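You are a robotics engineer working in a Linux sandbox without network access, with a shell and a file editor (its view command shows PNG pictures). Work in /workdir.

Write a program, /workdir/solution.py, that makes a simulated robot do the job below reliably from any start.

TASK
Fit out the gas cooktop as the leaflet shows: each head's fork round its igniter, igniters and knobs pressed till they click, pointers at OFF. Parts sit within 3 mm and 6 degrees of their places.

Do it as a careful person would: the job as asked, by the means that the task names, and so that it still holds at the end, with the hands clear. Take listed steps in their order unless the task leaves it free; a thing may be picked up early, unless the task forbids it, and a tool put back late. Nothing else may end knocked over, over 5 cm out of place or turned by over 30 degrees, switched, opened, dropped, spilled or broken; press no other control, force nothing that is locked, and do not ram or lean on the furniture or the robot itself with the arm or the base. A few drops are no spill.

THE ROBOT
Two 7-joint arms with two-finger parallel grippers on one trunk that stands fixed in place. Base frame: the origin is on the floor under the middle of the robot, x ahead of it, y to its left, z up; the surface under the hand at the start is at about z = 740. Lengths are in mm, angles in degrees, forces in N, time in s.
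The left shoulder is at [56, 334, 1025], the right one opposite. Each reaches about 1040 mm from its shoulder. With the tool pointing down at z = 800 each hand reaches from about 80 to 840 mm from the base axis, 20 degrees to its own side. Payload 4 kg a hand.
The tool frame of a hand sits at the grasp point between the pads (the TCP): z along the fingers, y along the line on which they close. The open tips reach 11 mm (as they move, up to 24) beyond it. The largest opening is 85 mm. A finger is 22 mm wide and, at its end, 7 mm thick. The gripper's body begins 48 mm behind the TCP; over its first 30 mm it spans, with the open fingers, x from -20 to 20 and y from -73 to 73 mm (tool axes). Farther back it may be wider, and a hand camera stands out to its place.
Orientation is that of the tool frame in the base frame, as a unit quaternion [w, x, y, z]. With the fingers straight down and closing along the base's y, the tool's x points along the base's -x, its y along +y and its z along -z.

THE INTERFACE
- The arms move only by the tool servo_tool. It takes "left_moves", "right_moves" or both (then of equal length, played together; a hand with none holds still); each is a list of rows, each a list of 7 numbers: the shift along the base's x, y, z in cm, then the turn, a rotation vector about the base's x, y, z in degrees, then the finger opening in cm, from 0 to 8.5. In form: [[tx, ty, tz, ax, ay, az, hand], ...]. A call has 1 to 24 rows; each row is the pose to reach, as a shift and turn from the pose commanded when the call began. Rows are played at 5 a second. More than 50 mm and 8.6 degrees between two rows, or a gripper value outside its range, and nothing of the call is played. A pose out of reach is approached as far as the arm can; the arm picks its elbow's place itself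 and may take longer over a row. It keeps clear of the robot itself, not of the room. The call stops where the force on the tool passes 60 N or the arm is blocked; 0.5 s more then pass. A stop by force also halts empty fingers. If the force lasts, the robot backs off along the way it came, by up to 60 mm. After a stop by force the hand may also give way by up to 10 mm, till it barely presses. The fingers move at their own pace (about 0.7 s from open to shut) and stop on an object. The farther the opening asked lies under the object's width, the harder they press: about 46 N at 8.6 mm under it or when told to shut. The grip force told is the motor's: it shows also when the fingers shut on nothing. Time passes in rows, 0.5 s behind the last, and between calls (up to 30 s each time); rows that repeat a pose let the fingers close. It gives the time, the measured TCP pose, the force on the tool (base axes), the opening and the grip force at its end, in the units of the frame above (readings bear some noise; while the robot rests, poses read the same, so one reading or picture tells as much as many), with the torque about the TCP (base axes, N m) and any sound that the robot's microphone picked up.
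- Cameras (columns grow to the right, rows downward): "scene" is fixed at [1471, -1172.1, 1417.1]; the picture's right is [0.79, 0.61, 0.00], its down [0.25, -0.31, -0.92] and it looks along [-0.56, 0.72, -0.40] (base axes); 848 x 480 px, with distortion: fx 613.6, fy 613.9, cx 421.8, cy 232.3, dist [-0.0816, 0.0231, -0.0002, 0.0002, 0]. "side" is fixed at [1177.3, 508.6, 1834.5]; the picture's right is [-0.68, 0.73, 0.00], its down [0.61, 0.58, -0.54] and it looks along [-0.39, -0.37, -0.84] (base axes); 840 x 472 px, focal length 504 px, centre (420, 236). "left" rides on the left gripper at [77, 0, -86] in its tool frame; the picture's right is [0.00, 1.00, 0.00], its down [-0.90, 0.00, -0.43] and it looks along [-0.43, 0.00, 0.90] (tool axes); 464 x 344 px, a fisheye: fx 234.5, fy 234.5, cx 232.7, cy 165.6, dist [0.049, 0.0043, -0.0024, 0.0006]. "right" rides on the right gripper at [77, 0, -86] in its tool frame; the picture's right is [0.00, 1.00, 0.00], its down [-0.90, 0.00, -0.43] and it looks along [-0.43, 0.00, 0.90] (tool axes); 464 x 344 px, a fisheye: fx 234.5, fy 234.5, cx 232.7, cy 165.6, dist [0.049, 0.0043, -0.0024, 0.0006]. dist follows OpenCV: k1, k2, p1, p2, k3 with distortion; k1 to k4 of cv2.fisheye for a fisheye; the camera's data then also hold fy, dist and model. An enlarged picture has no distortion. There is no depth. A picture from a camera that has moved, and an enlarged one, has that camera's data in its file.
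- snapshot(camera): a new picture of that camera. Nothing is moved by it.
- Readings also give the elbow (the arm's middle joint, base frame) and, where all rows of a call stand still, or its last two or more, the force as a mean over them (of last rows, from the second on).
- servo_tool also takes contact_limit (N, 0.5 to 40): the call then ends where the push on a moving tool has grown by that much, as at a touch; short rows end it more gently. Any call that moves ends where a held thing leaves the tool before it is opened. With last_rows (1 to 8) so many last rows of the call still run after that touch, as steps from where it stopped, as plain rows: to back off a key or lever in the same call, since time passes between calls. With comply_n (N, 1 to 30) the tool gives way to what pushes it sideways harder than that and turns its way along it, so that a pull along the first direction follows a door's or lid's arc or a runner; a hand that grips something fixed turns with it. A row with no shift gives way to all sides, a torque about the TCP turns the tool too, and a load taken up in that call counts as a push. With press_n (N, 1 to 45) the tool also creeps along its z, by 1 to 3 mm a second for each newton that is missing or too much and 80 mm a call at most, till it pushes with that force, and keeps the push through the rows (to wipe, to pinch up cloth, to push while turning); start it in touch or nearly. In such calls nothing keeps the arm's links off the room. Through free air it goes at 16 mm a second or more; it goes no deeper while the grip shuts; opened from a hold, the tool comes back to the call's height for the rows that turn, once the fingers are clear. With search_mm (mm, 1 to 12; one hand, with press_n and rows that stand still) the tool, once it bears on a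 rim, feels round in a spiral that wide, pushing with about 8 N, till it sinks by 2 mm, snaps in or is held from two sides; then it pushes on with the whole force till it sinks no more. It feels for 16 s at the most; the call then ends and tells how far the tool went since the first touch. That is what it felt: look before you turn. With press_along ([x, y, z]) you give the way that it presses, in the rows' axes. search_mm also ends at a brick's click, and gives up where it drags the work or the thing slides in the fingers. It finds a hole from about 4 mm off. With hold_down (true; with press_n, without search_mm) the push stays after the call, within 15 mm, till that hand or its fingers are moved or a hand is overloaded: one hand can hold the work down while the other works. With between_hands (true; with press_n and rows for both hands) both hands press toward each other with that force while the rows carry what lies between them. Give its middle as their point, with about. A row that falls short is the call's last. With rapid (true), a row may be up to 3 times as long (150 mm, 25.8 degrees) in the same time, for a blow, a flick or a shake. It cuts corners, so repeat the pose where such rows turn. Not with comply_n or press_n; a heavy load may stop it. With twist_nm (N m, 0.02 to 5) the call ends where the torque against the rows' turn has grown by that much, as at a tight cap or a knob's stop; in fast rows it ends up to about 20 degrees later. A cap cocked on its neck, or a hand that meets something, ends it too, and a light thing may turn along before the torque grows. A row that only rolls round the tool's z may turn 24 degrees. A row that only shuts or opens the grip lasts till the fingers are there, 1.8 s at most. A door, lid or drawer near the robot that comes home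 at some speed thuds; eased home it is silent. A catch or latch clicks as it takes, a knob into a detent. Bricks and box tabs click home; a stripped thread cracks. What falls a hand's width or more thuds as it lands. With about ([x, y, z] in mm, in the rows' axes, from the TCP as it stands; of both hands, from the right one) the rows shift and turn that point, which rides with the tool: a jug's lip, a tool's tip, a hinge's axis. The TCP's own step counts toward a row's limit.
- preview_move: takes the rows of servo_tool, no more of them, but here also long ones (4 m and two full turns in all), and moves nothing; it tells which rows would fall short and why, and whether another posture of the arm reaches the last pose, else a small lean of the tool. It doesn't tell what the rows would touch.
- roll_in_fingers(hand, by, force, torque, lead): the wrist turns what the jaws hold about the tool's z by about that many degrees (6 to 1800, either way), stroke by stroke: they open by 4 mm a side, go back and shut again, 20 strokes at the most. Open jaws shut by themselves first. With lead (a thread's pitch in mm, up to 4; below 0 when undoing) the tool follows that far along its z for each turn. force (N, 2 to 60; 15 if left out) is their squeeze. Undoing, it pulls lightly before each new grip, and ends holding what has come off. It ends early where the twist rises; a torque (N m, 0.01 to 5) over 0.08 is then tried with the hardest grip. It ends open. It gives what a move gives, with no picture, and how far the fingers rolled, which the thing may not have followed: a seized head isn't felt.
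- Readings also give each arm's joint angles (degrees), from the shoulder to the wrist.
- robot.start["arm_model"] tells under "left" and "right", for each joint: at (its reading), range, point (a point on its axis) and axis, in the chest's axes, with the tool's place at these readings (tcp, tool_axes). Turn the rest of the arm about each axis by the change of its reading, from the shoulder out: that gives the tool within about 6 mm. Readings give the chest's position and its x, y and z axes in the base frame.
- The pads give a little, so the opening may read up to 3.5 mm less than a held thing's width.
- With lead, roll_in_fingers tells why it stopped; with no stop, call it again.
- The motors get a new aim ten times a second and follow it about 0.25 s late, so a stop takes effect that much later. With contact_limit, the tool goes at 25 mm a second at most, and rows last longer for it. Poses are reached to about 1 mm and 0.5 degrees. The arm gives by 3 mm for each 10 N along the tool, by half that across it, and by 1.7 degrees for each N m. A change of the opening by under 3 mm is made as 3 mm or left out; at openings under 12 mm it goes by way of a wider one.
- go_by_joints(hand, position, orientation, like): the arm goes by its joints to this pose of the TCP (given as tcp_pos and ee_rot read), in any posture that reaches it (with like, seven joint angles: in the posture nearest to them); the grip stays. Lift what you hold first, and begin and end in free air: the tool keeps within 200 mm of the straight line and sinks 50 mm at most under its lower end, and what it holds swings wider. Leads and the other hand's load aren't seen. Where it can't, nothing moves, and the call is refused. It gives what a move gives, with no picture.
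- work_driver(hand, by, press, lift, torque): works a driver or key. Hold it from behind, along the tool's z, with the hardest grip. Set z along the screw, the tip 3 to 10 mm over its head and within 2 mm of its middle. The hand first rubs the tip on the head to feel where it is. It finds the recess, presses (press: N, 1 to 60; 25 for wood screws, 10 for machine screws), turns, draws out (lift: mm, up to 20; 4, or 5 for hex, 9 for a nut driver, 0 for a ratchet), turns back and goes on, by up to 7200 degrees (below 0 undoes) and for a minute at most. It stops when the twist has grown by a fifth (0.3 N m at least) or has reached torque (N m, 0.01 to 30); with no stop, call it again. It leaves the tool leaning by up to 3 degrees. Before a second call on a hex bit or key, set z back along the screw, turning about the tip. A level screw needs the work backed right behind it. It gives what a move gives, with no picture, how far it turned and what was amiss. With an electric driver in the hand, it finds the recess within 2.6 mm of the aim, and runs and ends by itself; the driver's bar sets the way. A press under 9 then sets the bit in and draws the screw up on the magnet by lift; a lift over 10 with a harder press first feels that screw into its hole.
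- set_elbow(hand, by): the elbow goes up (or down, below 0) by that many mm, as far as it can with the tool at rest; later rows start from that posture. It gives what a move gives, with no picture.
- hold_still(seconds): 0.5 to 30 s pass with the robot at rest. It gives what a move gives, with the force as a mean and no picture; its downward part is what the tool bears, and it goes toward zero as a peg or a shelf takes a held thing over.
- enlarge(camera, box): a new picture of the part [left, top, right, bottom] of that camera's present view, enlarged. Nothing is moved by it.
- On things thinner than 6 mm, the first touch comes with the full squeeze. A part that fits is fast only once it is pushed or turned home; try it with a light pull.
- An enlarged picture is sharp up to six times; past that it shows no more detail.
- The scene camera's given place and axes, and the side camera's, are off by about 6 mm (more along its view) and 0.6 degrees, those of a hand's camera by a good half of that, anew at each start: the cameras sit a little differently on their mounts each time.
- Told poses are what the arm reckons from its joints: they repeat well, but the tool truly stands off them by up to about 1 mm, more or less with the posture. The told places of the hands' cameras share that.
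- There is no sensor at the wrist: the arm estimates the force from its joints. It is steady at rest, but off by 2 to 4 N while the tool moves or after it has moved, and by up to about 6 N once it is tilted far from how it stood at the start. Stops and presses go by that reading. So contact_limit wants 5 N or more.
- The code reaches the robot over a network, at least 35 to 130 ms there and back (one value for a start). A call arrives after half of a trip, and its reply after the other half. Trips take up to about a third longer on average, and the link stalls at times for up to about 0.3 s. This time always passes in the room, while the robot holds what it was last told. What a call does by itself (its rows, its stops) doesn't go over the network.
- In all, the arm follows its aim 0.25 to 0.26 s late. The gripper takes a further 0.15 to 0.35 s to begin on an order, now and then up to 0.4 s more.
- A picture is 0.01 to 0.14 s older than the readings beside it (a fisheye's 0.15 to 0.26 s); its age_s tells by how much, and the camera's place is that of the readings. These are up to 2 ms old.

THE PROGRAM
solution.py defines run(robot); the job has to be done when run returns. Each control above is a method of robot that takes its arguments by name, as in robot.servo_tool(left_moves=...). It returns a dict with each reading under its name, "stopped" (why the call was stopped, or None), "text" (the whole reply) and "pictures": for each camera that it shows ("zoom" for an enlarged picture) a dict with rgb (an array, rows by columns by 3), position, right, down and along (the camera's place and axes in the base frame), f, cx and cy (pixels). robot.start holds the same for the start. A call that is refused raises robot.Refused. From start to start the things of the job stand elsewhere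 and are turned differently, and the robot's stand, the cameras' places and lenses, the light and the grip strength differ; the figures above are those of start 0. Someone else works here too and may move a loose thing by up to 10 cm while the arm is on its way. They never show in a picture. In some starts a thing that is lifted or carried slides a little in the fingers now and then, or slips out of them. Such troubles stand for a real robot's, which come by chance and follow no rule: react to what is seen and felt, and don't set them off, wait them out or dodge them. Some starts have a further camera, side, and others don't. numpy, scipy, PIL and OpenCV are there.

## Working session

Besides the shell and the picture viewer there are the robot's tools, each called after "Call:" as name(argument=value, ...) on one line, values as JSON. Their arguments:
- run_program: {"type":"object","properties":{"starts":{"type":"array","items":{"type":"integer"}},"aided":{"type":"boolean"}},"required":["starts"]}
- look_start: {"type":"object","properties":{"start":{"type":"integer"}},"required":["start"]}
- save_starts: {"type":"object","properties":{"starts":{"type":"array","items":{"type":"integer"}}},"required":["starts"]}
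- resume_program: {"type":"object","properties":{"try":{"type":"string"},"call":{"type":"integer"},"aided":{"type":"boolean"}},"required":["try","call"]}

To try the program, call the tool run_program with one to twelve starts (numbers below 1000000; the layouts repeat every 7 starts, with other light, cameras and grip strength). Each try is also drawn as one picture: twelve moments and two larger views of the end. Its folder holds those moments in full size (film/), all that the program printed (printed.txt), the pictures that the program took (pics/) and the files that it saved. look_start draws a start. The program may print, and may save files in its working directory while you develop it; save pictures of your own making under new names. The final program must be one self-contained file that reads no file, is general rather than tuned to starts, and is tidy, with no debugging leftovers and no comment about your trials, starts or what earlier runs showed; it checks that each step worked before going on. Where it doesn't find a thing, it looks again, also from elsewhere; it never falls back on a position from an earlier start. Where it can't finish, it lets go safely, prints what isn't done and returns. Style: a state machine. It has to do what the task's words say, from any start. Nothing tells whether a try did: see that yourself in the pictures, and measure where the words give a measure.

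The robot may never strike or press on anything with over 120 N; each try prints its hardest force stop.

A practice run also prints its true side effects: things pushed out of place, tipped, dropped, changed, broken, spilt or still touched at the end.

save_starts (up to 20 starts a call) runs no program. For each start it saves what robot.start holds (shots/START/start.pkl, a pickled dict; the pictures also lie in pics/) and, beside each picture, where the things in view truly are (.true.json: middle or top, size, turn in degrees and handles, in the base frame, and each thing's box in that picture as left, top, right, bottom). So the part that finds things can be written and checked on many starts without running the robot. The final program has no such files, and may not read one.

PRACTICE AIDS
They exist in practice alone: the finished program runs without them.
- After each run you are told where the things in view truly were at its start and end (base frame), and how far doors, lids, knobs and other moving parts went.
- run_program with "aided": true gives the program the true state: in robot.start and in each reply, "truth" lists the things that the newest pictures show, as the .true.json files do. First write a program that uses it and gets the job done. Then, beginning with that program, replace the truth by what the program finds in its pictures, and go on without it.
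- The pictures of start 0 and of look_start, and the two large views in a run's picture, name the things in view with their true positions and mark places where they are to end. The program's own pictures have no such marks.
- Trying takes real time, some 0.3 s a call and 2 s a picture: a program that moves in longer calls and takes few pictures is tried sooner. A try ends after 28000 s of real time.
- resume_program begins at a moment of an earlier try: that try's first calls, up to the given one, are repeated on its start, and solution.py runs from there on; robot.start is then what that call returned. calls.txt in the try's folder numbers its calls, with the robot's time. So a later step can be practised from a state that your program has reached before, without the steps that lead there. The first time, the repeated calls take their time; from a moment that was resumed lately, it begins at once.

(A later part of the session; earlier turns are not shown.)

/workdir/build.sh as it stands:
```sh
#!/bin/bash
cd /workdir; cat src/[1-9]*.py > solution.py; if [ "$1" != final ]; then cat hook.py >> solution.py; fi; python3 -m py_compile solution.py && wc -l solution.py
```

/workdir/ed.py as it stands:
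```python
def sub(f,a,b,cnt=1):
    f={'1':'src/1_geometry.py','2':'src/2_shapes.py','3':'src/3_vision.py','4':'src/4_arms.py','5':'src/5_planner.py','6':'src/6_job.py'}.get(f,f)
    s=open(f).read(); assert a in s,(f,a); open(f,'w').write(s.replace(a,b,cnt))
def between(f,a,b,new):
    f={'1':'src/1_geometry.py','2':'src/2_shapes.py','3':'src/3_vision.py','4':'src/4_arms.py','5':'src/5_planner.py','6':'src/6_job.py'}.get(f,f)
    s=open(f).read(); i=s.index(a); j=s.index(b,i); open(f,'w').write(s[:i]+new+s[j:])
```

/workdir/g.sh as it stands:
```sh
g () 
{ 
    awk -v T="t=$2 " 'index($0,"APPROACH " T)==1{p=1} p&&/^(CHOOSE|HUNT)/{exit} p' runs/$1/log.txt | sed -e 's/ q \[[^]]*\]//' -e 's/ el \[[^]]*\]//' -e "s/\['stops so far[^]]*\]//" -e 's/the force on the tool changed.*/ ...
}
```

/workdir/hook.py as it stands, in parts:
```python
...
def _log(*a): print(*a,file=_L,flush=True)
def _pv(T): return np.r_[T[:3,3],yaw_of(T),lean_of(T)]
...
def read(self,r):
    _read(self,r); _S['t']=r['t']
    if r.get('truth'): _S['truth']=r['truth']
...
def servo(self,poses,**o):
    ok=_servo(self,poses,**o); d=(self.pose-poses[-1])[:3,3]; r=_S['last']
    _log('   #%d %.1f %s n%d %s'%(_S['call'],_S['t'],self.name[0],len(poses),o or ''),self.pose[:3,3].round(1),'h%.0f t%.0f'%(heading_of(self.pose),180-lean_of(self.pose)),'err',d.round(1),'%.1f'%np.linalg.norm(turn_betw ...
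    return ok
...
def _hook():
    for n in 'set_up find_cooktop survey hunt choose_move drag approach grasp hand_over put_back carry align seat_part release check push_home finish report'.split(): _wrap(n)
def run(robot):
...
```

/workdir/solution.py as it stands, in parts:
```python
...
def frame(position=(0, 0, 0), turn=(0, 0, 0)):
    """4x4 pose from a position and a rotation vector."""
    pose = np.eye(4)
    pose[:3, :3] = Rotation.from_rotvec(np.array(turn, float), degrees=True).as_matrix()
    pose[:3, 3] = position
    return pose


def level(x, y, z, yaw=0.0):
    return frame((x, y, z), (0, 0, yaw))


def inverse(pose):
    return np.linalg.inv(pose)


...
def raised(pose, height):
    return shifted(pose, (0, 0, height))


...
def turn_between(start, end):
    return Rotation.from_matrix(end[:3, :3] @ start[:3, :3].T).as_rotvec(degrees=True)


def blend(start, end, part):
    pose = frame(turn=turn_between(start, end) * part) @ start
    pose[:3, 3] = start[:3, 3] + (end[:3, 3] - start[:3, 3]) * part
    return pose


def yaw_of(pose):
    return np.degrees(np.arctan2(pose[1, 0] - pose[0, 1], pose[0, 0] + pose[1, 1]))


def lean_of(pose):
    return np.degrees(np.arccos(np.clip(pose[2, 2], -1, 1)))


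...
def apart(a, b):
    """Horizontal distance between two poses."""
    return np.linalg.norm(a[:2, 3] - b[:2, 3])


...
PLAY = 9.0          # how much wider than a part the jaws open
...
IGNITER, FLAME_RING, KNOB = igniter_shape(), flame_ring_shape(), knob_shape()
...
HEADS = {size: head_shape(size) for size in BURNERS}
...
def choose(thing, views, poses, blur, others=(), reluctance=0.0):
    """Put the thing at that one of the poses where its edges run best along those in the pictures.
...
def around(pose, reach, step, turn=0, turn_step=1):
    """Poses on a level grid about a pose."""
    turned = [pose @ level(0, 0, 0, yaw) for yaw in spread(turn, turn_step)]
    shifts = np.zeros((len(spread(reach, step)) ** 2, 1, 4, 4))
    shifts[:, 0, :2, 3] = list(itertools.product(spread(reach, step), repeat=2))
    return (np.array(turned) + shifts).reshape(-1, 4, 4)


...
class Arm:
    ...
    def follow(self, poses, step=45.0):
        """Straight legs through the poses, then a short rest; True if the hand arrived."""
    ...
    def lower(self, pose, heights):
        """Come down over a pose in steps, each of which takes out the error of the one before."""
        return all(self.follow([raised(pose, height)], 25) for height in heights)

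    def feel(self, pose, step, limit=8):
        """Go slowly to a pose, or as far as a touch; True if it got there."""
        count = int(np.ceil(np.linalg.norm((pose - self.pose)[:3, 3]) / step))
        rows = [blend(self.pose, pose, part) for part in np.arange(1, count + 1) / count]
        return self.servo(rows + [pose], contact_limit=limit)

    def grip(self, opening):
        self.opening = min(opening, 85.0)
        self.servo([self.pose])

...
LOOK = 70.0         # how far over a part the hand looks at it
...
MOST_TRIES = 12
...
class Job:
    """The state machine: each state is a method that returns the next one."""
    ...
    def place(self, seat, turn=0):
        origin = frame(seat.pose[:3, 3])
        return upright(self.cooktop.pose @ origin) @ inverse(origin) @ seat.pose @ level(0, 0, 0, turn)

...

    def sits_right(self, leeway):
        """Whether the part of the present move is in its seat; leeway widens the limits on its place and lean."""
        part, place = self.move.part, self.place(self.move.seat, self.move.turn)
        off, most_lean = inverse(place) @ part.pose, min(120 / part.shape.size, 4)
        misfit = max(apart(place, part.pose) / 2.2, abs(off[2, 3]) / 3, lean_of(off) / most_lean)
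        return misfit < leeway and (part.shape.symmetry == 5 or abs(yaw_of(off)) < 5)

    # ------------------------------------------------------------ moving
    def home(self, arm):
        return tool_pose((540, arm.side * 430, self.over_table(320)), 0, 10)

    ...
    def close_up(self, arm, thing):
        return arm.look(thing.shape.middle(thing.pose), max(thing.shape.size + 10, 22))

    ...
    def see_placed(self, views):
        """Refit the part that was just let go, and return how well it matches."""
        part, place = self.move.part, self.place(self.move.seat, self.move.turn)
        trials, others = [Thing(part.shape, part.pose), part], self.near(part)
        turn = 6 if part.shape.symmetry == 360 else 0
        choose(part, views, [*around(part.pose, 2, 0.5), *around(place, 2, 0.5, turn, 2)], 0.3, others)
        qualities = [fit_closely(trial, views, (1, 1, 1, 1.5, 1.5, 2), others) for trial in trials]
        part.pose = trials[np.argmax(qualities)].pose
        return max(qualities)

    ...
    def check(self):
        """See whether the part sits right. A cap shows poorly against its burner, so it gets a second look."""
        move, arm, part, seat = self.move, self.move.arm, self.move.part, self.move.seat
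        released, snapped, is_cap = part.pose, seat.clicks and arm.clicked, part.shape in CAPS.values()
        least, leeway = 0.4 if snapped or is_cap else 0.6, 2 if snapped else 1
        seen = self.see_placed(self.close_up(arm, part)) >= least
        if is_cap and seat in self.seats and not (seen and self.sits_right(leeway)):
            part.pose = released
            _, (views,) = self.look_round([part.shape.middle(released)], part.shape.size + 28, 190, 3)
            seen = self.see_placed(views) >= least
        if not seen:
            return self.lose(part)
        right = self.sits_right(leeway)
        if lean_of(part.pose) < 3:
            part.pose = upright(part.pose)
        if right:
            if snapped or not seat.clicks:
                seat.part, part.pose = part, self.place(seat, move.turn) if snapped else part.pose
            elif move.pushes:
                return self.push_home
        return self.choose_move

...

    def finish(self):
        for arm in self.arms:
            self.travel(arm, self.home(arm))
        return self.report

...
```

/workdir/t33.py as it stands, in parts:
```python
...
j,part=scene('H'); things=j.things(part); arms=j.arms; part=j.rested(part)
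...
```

```bash
cd /workdir && cat > t64.py <<'E'
import glob,re,numpy as np
for d in sorted(glob.glob('runs/02[679]_*')+glob.glob('runs/030_*')):
    try: L=open(d+'/log.txt').read().split('\n')
    except: continue
    top=None;fits=[];out=[];pre=None
    for l in L:
        m=re.match(r'\s+fit\d+ (\w+) v\[.*?\] q([\d.]+) \[(.*?)\]',l)
        if m:
            v=[float(x) for x in m[3].split()]
            if m[1]=='cooktop': top=v[3]
            if m[1]=='knob': fits.append((float(m[2]),v[3]))
        if l.startswith('CHECK'): fits=[]
        if 'RESULT' in l and 'knob' in l:
            y=(max(fits)[1]-top+180)%360-180
            if 'OK' in l: out.append('%s %s%.1f'%(l.split()[1][0],'' if pre is None else '(%.1f>)'%pre,y)); pre=None
            else: pre=y
    print(d[5:],' | '.join(out))
E
python3 t64.py; . ./g.sh; g 030_start308 516 22
```

```text
026_start116 s (-0.2>)0.1 | m (-0.2>)1.3 | l (0.6>)0.5
026_start117 s (0.4>)0.3 | l (0.2>)-0.4 | m 0.8
026_start118 s 0.0 | m (0.1>)2.2 | l (-0.3>)0.4
026_start119 s 0.1 | m (0.2>)-0.3 | l (-0.1>)0.2
026_start120 s (0.0>)-1.0 | m 0.1 | l (-0.1>)0.1
026_start121 s (0.2>)1.8 | l 0.4 | m 0.0
026_start122 s (-0.3>)-0.3 | l -0.2 | m (-0.5>)-1.2
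026_start123 s (0.5>)1.2 | l (-0.1>)-0.9 | m (-0.4>)0.2
026_start124 s (0.1>)0.5 | l 0.1 | m -0.1
026_start125 s 0.0 | m -0.4 | l 0.2
026_start126 s 0.3 | l (0.2>)0.5 | m 0.1
026_start127 s 0.0 | m 0.0 | l (-0.2>)1.1
027_start200 s (0.0>)-0.9 | m (-0.1>)-0.1 | l (-0.3>)-0.9
027_start201 s (0.0>)-0.4 | m 0.3 | l (0.3>)-0.3
027_start202 s -0.3 | m (0.3>)0.5 | l -0.1
027_start203 s (-1.8>)-1.4 | m -0.1 | l (-0.2>)-0.3
027_start204 s (0.1>)0.5 | m (-0.1>)-1.2 | l (0.2>)-2.0
027_start205 s (0.1>)0.2 | l (0.2>)2.1 | m (0.0>)0.7
027_start206 s (-0.3>)-0.5 | l (0.2>)-0.3 | m 0.0
027_start207 s (0.1>)0.0 | l -0.2 | m (0.1>)2.0
027_start208 s (-0.1>)0.0 | l (0.4>)-0.6 | m 0.4
027_start209 s 0.6 | m (-0.2>)2.2 | l (0.0>)1.2
027_start210 s (0.0>)0.3 | m (0.0>)-0.4 | l (-0.3>)-0.4
027_start211 s -0.1 | m (0.0>)-0.2 | l 0.3
029_start302 s (0.2>)-1.7 | m -0.2 | l (0.5>)-1.1
029_start304 s (0.2>)-2.5 | m 0.3 | l -0.2
030_start308 l (-0.5>)-4.0 | s (0.3>)-0.1 | m (0.0>)0.4
030_start311 s (0.4>)2.5 | l 0.1 | m (-0.1>)-1.8
 #351 564.0 r n8 [ 803.7 -191.6 885.3] h21 t20 err [-3.3 -0.8 -3.8] 0.5 F [0.2, -1.5, 1.0] w 44.1 0.1 
CHECK t=564 real=511
 fit162 knob v[135] q0.41 [ 810.7 -189.6 790.2 88.5 1.3] 
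 fit163 knob v[135] q0.66 [ 810.8 -189. 795.2 97.5 4.1] 
 fit164 knob v[135] q0.98 [ 811.4 -187.7 791.3 87.9 0.4] 
 RESULT large knob NOT [-0. 0.5 -0.1 -0.6 0. ]
PUSH_HOME t=564 real=511
 #353 565.5 r n1 [ 803.7 -191.6 885.2] h21 t20 err [-0.7 -1.9 -0.2] 0.1 F [0.2, -1.4, 0.9] w 4.3 0.1 
 #354 567.0 r n5 [ 812.5 -186.9 859. ] h21 t21 err [0.4 0.6 0.3] 0.4 F [-2.5, 0.1, 0.1] w 4.3 0.0 
 #355 568.4 r n4 [ 811.6 -187.9 849.5] h21 t20 err [-0.5 -0.4 -0.2] 0.4 F [-1.3, 0.4, 2.6] w 4.3 0.1 
 #356 570.0 r n5 {'contact_limit': 8} [ 812.9 -187.6 843.2] h21 t21 err [ 0.8 -0.1 2.5] 0.2 F [-1.2, -0.3, 3.9] w 4.3 0.0 
 #357 572.1 r n8 {'press_n': 25, 'comply_n': 2} [ 813.8 -188.3 842.7] h22 t21 err [ 0.9 -0.7 -0.5] 0.7 F [-5.2, 1.6, 24.5] w 3.1 3.4 
 #358 573.7 r n5 {'press_n': 3, 'comply_n': 2} [ 811.9 -189.3 843. ] h22 t20 err [-1.9 -1. 0.3] 0.9 F [-0.3, 0.2, 5.7] w 4.3 0.1 
 #359 575.9 r n8 {'press_n': 35, 'comply_n': 2} [ 812.4 -189.2 842.5] h21 t21 err [ 0.5 0.1 -0.5] 1.3 F [-5.5, -0.6, 31.9] w 3.1 2.3 
 #360 577.4 r n5 {'press_n': 3, 'comply_n': 2} [ 809.1 -190. 842.8] h21 t20 err [-3.3 -0.8 0.3] 1.3 F [0.0, -0.2, 7.2] w 2.3 0.0 
 #361 580.1 r n8 {'press_n': 45, 'comply_n': 2} [ 810.6 -190.4 842. ] h21 t20 err [ 1.5 -0.4 -0.8] 0.8 F [-3.6, -0.9, 2.7] w 3.9 0.2 sn
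 #362 581.6 r n5 [ 811.9 -187.2 861.3] h21 t21 err [-0.2 0.3 -1.4] 0.2 F [-1.2, 0.0, 0.5] w 4.3 0.1 
 #363 583.2 r n5 [ 807.7 -189.5 889.5] h21 t21 err [-0.5 -0.3 -0.2] 0.2 F [-0.6, -0.9, 0.1] w 44.5 0.2 
CHECK t=583 real=542
 fit165 knob v[136] q0.98 [ 811.7 -187.5 790.2 84.4 0.4] 
 fit166 knob v[136] q0.97 [ 811.7 -187.5 790.3 84.3 0.4] 
 RESULT large knob OK click [ 0. 0. 0. -0. 0.]
```

```bash
cd /workdir && cat > exp/twist.py <<'E'


# ======== twist experiment
_init=Job.__init__
def init(self,robot):
    _init(self,robot); self.steps=[self.steps[4]]; self.seats=list(self.steps[0])
Job.__init__=init
_check=Job.check
def check(self):
    nxt=_check(self); m=self.move; arm,part=m.arm,m.part
    if m.seat in self.seats and m.seat.part:
        for target in (5,0,-8,0):
            self.see_placed(self.close_up(arm,part)); y0=yaw_of(inverse(self.place(m.seat))@part.pose)
            pose=part.pose@m.grasp
            if arm.lower(pose,[36,26]) and arm.feel(pose,5):
                arm.grip(0); start=arm.pose
                end=part.pose@level(0,0,0,target-y0)@inverse(part.pose)@start
                arm.servo([blend(start,end,k/4) for k in (1,2,3,4,4,4,4)],twist_nm=0.4)
                _log('TWIST',m.seat.name,'hand turned %.1f'%turn_between(start,arm.pose)[2],'moment',_S['last'][arm.name+'_moment'],arm.stopped,_S['last'].get('heard'))
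            arm.grip(part.shape.width+PLAY); arm.follow([raised(arm.pose,30),raised(arm.pose,LOOK)],25)
            q=self.see_placed(self.close_up(arm,part))
            _log('TWIST from %.1f aim %d got'%(y0,target),_pv(inverse(self.place(m.seat))@part.pose).round(1),'q%.2f'%q)
    return nxt
Job.check=check
E
cat src/[1-9]*.py hook.py exp/twist.py > solution.py && python3 -m py_compile solution.py
```

```text
(no output)
```

Call:
run_program(starts=[308], aided=false)

```text
start 308: the program ran to its end; ended at 424 s after 282 calls; force stops 0; side effects: none; picture: runs/031_start308/film.png
truly, at the start (base frame, mm): gas cooktop middle [657.0, -15.0, 772.0], turned 88.0 degrees; large burner head middle [782.0, -295.0, 746.0], turned 94.0 degrees; large burner cap middle [490.0, -304.0, 746.0], turned 82.0 degrees; pan grate middle [820.0, -466.0, 766.0], turned 65.0 degrees; medium burner head middle [683.0, -296.0, 746.0], turned 101.0 degrees; medium burner cap middle [635.0, 284.0, 746.0], turned 75.0 degrees; pan grate middle [552.0, -503.0, 766.0], turned 100.0 degrees; small burner head middle [577.0, -328.0, 746.0], turned 95.0 degrees; small burner cap middle [484.0, 268.0, 746.0], turned 57.0 degrees; pan grate middle [510.0, 477.0, 766.0], turned 102.0 degrees; flame ring middle [725.0, 337.0, 747.0], turned 86.0 degrees; wok ring middle [696.0, 563.0, 752.0], turned 89.0 degrees; igniter middle [785.0, 275.0, 763.0], turned 90.0 degrees; burner knob middle [868.0, 309.0, 752.0], turned 93.0 degrees; igniter middle [740.0, 275.0, 763.0], turned 90.0 degrees; burner knob middle [903.0, 394.0, 752.0], turned 86.0 degrees
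truly, at the end (base frame, mm): gas cooktop middle [657.0, -15.0, 772.0], turned 88.0 degrees; large burner head middle [782.0, -295.0, 746.0], turned 94.0 degrees; large burner cap middle [490.0, -304.0, 746.0], turned 82.0 degrees; pan grate middle [820.0, -466.0, 766.0], turned 65.0 degrees; medium burner head middle [683.0, -296.0, 746.0], turned 101.0 degrees; medium burner cap middle [635.0, 284.0, 746.0], turned 75.0 degrees; pan grate middle [552.0, -503.0, 766.0], turned 100.0 degrees; small burner head middle [577.0, -328.0, 746.0], turned 95.0 degrees; small burner cap middle [484.0, 268.0, 746.0], turned 57.0 degrees; pan grate middle [510.0, 477.0, 766.0], turned 102.0 degrees; flame ring middle [725.0, 337.0, 747.0], turned 86.0 degrees; wok ring middle [696.0, 563.0, 752.0], turned 89.0 degrees; igniter middle [785.0, 275.0, 763.0], turned 90.0 degrees; burner knob middle [815.0, -66.0, 803.0], turned 89.0 degrees; igniter middle [740.0, 275.0, 763.0], turned 90.0 degrees; burner knob middle [813.0, -128.0, 803.0], turned 88.0 degrees
The cooktop is fitted out.
```

```bash
cd /workdir && grep -E "^TWIST|RESULT|^APPROACH" runs/031_start308/log.txt | cut -c1-200
```

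```text
APPROACH t=74 real=73 small knob / knob / left lean 0 cost 2.0
   RESULT small knob NOT  [-0.1  0.5  0.1 -0.1  0. ]
TWIST small knob hand turned 4.7 moment [-0.12, 0.19, 0.06] None None
TWIST from 0.2 aim 5 got [-0.  -0.  -1.2  4.8  0.3] q1.00
TWIST small knob hand turned -4.8 moment [0.01, 0.1, 0.1] None None
TWIST from 4.9 aim 0 got [-0.2 -0.  -1.6  0.2  0.5] q1.00
TWIST small knob hand turned -2.8 moment [-0.02, 0.08, 0.01] stopped in row 3 (left hand): the torque grew by the amount asked; the commanded pose is now the measured one None
TWIST from 0.1 aim -8 got [-0.1  0.  -1.  -2.7  0.7] q1.00
TWIST small knob hand turned 2.8 moment [0.39, -0.34, 0.02] None None
TWIST from -2.7 aim 0 got [-0.1 -0.  -1.1  0.1  0.6] q1.00
   RESULT small knob OK click [-0.1 -0.  -1.1  0.1  0.6]
APPROACH t=175 real=148 medium knob / knob / left lean 0 cost 4.8
   RESULT medium knob NOT  [-0.   0.1  1.5 -0.1  0. ]
TWIST medium knob hand turned 4.3 moment [-0.09, 0.06, 0.04] None None
TWIST from 0.4 aim 5 got [-0.   0.3  0.2  4.5  0.6] q1.00
TWIST medium knob hand turned -4.4 moment [-0.07, -0.16, 0.23] None None
TWIST from 4.7 aim 0 got [ 0.   0.2 -0.   0.5  0.8] q1.00
TWIST medium knob hand turned -2.1 moment [-0.15, -0.09, 0.04] stopped in row 3 (left hand): the torque grew by the amount asked; the commanded pose is now the measured one None
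TWIST from 0.4 aim -8 got [-0.2 -0.2  0.5 -1.6  0.8] q1.00
TWIST medium knob hand turned 1.7 moment [0.11, -0.03, 0.25] None None
TWIST from -1.7 aim 0 got [-0.  -0.2 -0.3  0.1  1.2] q1.00
   RESULT medium knob OK click [-0.  -0.2 -0.3  0.1  1.2]
APPROACH t=277 real=227 relay / knob / left lean 0 cost 5.3
   RESULT relay OK  [-0.6 -1.2  1.9 -0.3  0. ]
APPROACH t=309 real=252 large knob / knob / right lean 0 cost 1.0
   RESULT large knob NOT  [ 0.3  0.3  1.8 -0.4  0. ]
TWIST large knob hand turned 4.5 moment [-0.32, -0.02, -0.01] None None
TWIST from 0.6 aim 5 got [-0.3 -0.1  0.9  5.   0.3] q0.98
TWIST large knob hand turned -5.2 moment [0.27, -0.15, 0.14] None None
TWIST from 5.2 aim 0 got [-0.4 -0.3  1.3  0.3  0.4] q0.98
TWIST large knob hand turned -1.9 moment [-0.05, 0.06, -0.05] stopped in row 3 (right hand): the torque grew by the amount asked; the commanded pose is now the measured one None
TWIST from 0.0 aim -8 got [-0.2 -0.4  1.  -1.7  0.4] q0.97
TWIST large knob hand turned 1.9 moment [-0.56, 0.05, -0.09] None None
TWIST from -1.8 aim 0 got [-0.1 -0.1  0.4  0.1  0.4] q0.96
   RESULT large knob OK click [-0.1 -0.1  0.4  0.1  0.4]
```

```bash
cd /workdir && cat > e71.py <<'E'
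from ed import *
sub('6','''    def sits_right(self, leeway):
        """Whether the part of the present move is in its seat; leeway widens the limits on its place and lean."""
        part, place = self.move.part, self.place(self.move.seat, self.move.turn)
        off, most_lean = inverse(place) @ part.pose, min(120 / part.shape.size, 4)
        misfit = max(apart(place, part.pose) / 2.2, abs(off[2, 3]) / 3, lean_of(off) / most_lean)
        return misfit < leeway and (part.shape.symmetry == 5 or abs(yaw_of(off)) < 5)
''','''    def offset(self):
        """The pose of the present move's part, as seen from where it is to be."""
        return inverse(self.place(self.move.seat, self.move.turn)) @ self.move.part.pose

    def sits_right(self, leeway):
        """Whether that part is in its seat; leeway widens the limits on its place and lean."""
        shape, off = self.move.part.shape, self.offset()
        misfit = max(apart(off, frame()) / 2.2, abs(off[2, 3]) / 3, lean_of(off) / min(120 / shape.size, 4))
        return misfit < leeway and (shape.symmetry == 5 or abs(yaw_of(off)) < 5)
''')
sub('6','''        turn = 6 if part.shape.symmetry == 360 else 0
        choose(part, views, [*around(part.pose, 2, 0.5)''','''        turn = 20 if part.shape is KNOB else 6 if part.shape in HEADS.values() else 0
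        choose(part, views, [*around(part.pose, 2, 0.5)''')
sub('6','''        right = self.sits_right(leeway)
''','''        if snapped and part.shape is KNOB and abs(yaw_of(self.offset())) > 3 and self.tries[part] < MOST_TRIES:
            return self.turn_to_off
        right = self.sits_right(leeway)
''')
sub('6','''    def finish(self):
''','''    def turn_to_off(self):
        """Turn back a knob whose pointer has strayed as it was pressed home."""
        move, arm, part = self.move, self.move.arm, self.move.part
        self.tries[part] += 1
        pose = part.pose @ move.grasp
        arrived = arm.lower(pose, [36, 26]) and arm.feel(pose, 5)
        move.held = inverse(arm.pose) @ part.pose
        if arrived:
            arm.grip(0)
            pose = part.pose @ level(0, 0, 0, -yaw_of(self.offset())) @ inverse(move.held)
            arm.servo([blend(arm.pose, pose, min(row / 4, 1)) for row in range(1, 8)], twist_nm=0.4)
        return self.release

    def finish(self):
''')
E
python3 e71.py && sed -i 's/check push_home finish/check push_home turn_to_off finish/' hook.py && cat > exp/knobs.py <<'E'


# ======== knobs only; a clicked knob is first turned out of true
_init=Job.__init__; _out=set()
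def init(self,robot):
    _init(self,robot); self.steps=[self.steps[4]]; self.seats=list(self.steps[0])
Job.__init__=init
_check=Job.check
def check(self):
    m=self.move; arm,part=m.arm,m.part
    if m.seat in self.seats and arm.clicked and part not in _out:
        _out.add(part); self.see_placed(self.close_up(arm,part)); known=part.pose
        target=(4.5,-6,14)[len(_out)-1]; pose=part.pose@m.grasp
        if arm.lower(pose,[36,26]) and arm.feel(pose,5):
            arm.grip(0); start=arm.pose; end=part.pose@level(0,0,0,target)@inverse(part.pose)@start
            arm.servo([blend(start,end,k/4) for k in (1,2,3,4,4,4,4)],twist_nm=0.6)
        arm.grip(part.shape.width+PLAY); arm.follow([raised(arm.pose,30),raised(pose,LOOK)],25)
        part.pose=known; _log('TWIST by',target)
    return _check(self)
Job.check=check
E
cat src/[1-9]*.py hook.py exp/knobs.py > solution.py && python3 -m py_compile solution.py && echo built
```

```text
built
```

Call:
run_program(starts=[303], aided=false)

```text
start 303: the program ran to its end; ended at 314 s after 200 calls; force stops 0; side effects: none; picture: runs/032_start303/film.png
truly, at the start (base frame, mm): gas cooktop middle [666.0, -10.0, 772.0], turned 90.0 degrees; large burner head middle [783.0, -316.0, 746.0], turned 81.0 degrees; large burner cap middle [419.0, -288.0, 746.0], turned 97.0 degrees; pan grate middle [779.0, -477.0, 766.0], turned 79.0 degrees; medium burner head middle [679.0, -315.0, 746.0], turned 83.0 degrees; medium burner cap middle [631.0, 280.0, 746.0], turned 82.0 degrees; pan grate middle [478.0, -443.0, 766.0], turned 96.0 degrees; small burner head middle [564.0, -283.0, 746.0], turned 104.0 degrees; small burner cap middle [454.0, 258.0, 746.0], turned 91.0 degrees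; pan grate middle [484.0, 453.0, 766.0], turned 93.0 degrees; flame ring middle [707.0, 362.0, 747.0], turned 88.0 degrees; wok ring middle [696.0, 489.0, 752.0], turned 96.0 degrees; igniter middle [785.0, 275.0, 763.0], turned 90.0 degrees; burner knob middle [914.0, 274.0, 752.0], turned 81.0 degrees; igniter middle [740.0, 275.0, 763.0], turned 90.0 degrees; burner knob middle [857.0, 432.0, 752.0], turned 88.0 degrees
truly, at the end (base frame, mm): gas cooktop middle [666.0, -10.0, 772.0], turned 90.0 degrees; large burner head middle [783.0, -316.0, 746.0], turned 81.0 degrees; large burner cap middle [419.0, -288.0, 746.0], turned 97.0 degrees; pan grate middle [779.0, -477.0, 766.0], turned 79.0 degrees; medium burner head middle [679.0, -315.0, 746.0], turned 83.0 degrees; medium burner cap middle [631.0, 280.0, 746.0], turned 82.0 degrees; pan grate middle [478.0, -443.0, 766.0], turned 96.0 degrees; small burner head middle [564.0, -283.0, 746.0], turned 104.0 degrees; small burner cap middle [454.0, 258.0, 746.0], turned 91.0 degrees; pan grate middle [484.0, 453.0, 766.0], turned 93.0 degrees; flame ring middle [707.0, 362.0, 747.0], turned 88.0 degrees; wok ring middle [696.0, 489.0, 752.0], turned 96.0 degrees; igniter middle [785.0, 275.0, 763.0], turned 90.0 degrees; burner knob middle [826.0, -55.0, 803.0], turned 92.0 degrees; igniter middle [740.0, 275.0, 763.0], turned 90.0 degrees; burner knob middle [827.0, -179.0, 803.0], turned 90.0 degrees
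The cooktop is fitted out.
```

```bash
cd /workdir && d=$(ls -d runs/*_start303 | tail -1); echo $d; awk '/^TWIST/{p=1} /^CHOOSE/{p=0} p&&/^TWIST|^TURN|^CHECK|RESULT|fit|FORGET|REFUSED/' $d/log.txt | tr -s ' ' | cut -c1-110
```

```text
runs/032_start303
TWIST by 4.5
 fit58 knob v[39] q1.00 [825. -55.3 789.5 94.9 2.1] 
 fit59 knob v[39] q1.00 [824.3 -54.8 789.6 94.9 0.1] 
 RESULT small knob NOT click [-0.7 -0.7 -1.5 4.6 2.1]
TURN_TO_OFF t=117 real=107
CHECK t=129 real=114
 fit60 knob v[40] q0.70 [825.2 -54.8 791.7 93.6 2.1] 
 fit61 knob v[40] q1.00 [825.3 -55.1 789.4 92.5 3.2] 
 fit62 knob v[40] q1.00 [824.9 -55.4 789.4 92.6 2.5] 
 RESULT small knob OK click [ 0. 0. 0. -0. 0.]
TWIST by -6
 fit80 knob v[54] q0.97 [ 827.6 -178.5 790.1 85.2 0.5] 
 fit81 knob v[54] q0.98 [ 827.6 -178.5 790.2 85. 0.5] 
 RESULT large knob NOT click [-0. -0.1 -0.6 -5.4 0.5]
TURN_TO_OFF t=228 real=193
CHECK t=241 real=206
 fit82 knob v[55] q0.42 [ 827.5 -178.8 791.2 90.4 2.2] 
 fit83 knob v[55] q0.89 [ 827.6 -178.2 794.2 89.3 0.7] 
 fit84 knob v[55] q0.97 [ 827.3 -178.4 789.8 90.4 0.5] 
 RESULT large knob OK click [ 0. 0. 0. -0. 0.]
TWIST by 14
 fit95 knob v[64] q1.00 [ 824.8 -116.7 789.3 92.6 0.1] 
 fit96 knob v[64] q1.00 [ 824.8 -116.7 789.2 92.6 0.2] 
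 RESULT medium knob OK click [0. 0. 0. 0. 0.]
```

```bash
cd /workdir && grep "twist_nm" runs/032_start303/log.txt | sed -e 's/ q \[[^]]*\]//' -e 's/ el \[[^]]*\]//' -e "s/\['stops so far[^]]*\]//" | tr -s ' ' | cut -c1-230; grep -B2 -A0 "twist_nm': 0.4" runs/032_start303/log.txt | grep -v twist | sed -e 's/ q \[.*//' | tr -s ' ' | cut -c1-150
```

```text
 #74 113.8 l n7 {'twist_nm': 0.6} [816.1 -51.9 817.3] h-17 t37 err [-0.1 0.1 -0.1] 0.3 F [4.5, 4.4, 1.9] w 35.1 37.5 
 #82 125.7 l n7 {'twist_nm': 0.4} [816.3 -51.4 817.6] h-20 t37 err [0.2 0.6 0.6] 2.2 F [2.7, 4.9, 1.1] w 35.1 37.9 stopped in row 4 (left hand): the torque grew by the amount asked; the commanded pose is now the measured one 
 #145 224.9 r n7 {'twist_nm': 0.6} [ 823.1 -180.7 818.3] h18 t19 err [ 0.2 -0.2 -0. ] 0.1 F [2.2, -4.0, 0.6] w 35.1 37.0 
 #153 237.9 r n7 {'twist_nm': 0.4} [ 823.1 -181. 819.2] h23 t20 err [ 0.4 -1.1 0.9] 0.2 F [-1.5, -4.3, 0.7] w 35.1 38.0 
 #195 304.0 l n7 {'twist_nm': 0.6} [ 817. -113.7 818.1] h-20 t35 err [ 0.6 1.4 -0.1] 10.9 F [1.6, 3.9, 1.9] w 35.1 37.7 stopped in row 3 (left hand): the torque grew by the amount asked; the commanded pose is now the measured one 
 #80 122.7 l n7 {'contact_limit': 8} [815.9 -52.6 817. ] h-18 t37 err [ 0.4 -0.6 0. ] 0.4 F [3.1, 3.7, 2.2] w 45.2 0.1
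 #81 124.4 l n1 [816.2 -51.8 817.6] h-17 t37 err [0.3 0.8 0.6] 0.6 F [4.2, 5.6, 0.4] w 35.1 38.2
--
 #151 233.3 r n7 {'contact_limit': 8} [ 822.6 -179.4 818.3] h17 t20 err [-0.4 0.5 -0.1] 0.1 F [0.6, -1.4, 1.0] w 44.1 0.1
 #152 235.1 r n1 [ 822.9 -180.6 819.2] h17 t20 err [ 0.3 -1.2 0.9] 0.2 F [-1.7, -3.7, 3.4] w 35.1 38.0
```

```bash
cd /workdir && rm -rf old/src_033 && cp -r src old/src_033 && ./build.sh final && awk 'length>120{print FILENAME": "FNR}' solution.py; grep -n -i -E "debug|hook|pickle|open\(|truth|_log" solution.py; python3 - <<'E'
import ast,re
s=open('/workdir/solution.py').read(); t=ast.parse(s)
names={n.name for n in ast.walk(t) if isinstance(n,(ast.FunctionDef,ast.ClassDef))}|{x.id for n in t.body if isinstance(n,ast.Assign) for x in ast.walk(n.targets[0]) if isinstance(x,ast.Name)}
print('unused:',[n for n in names if len(re.findall(r'\b%s\b'%n,s))<2])
E
cp solution.py old/final_033.py
```

```text
1983 solution.py
unused: []
```

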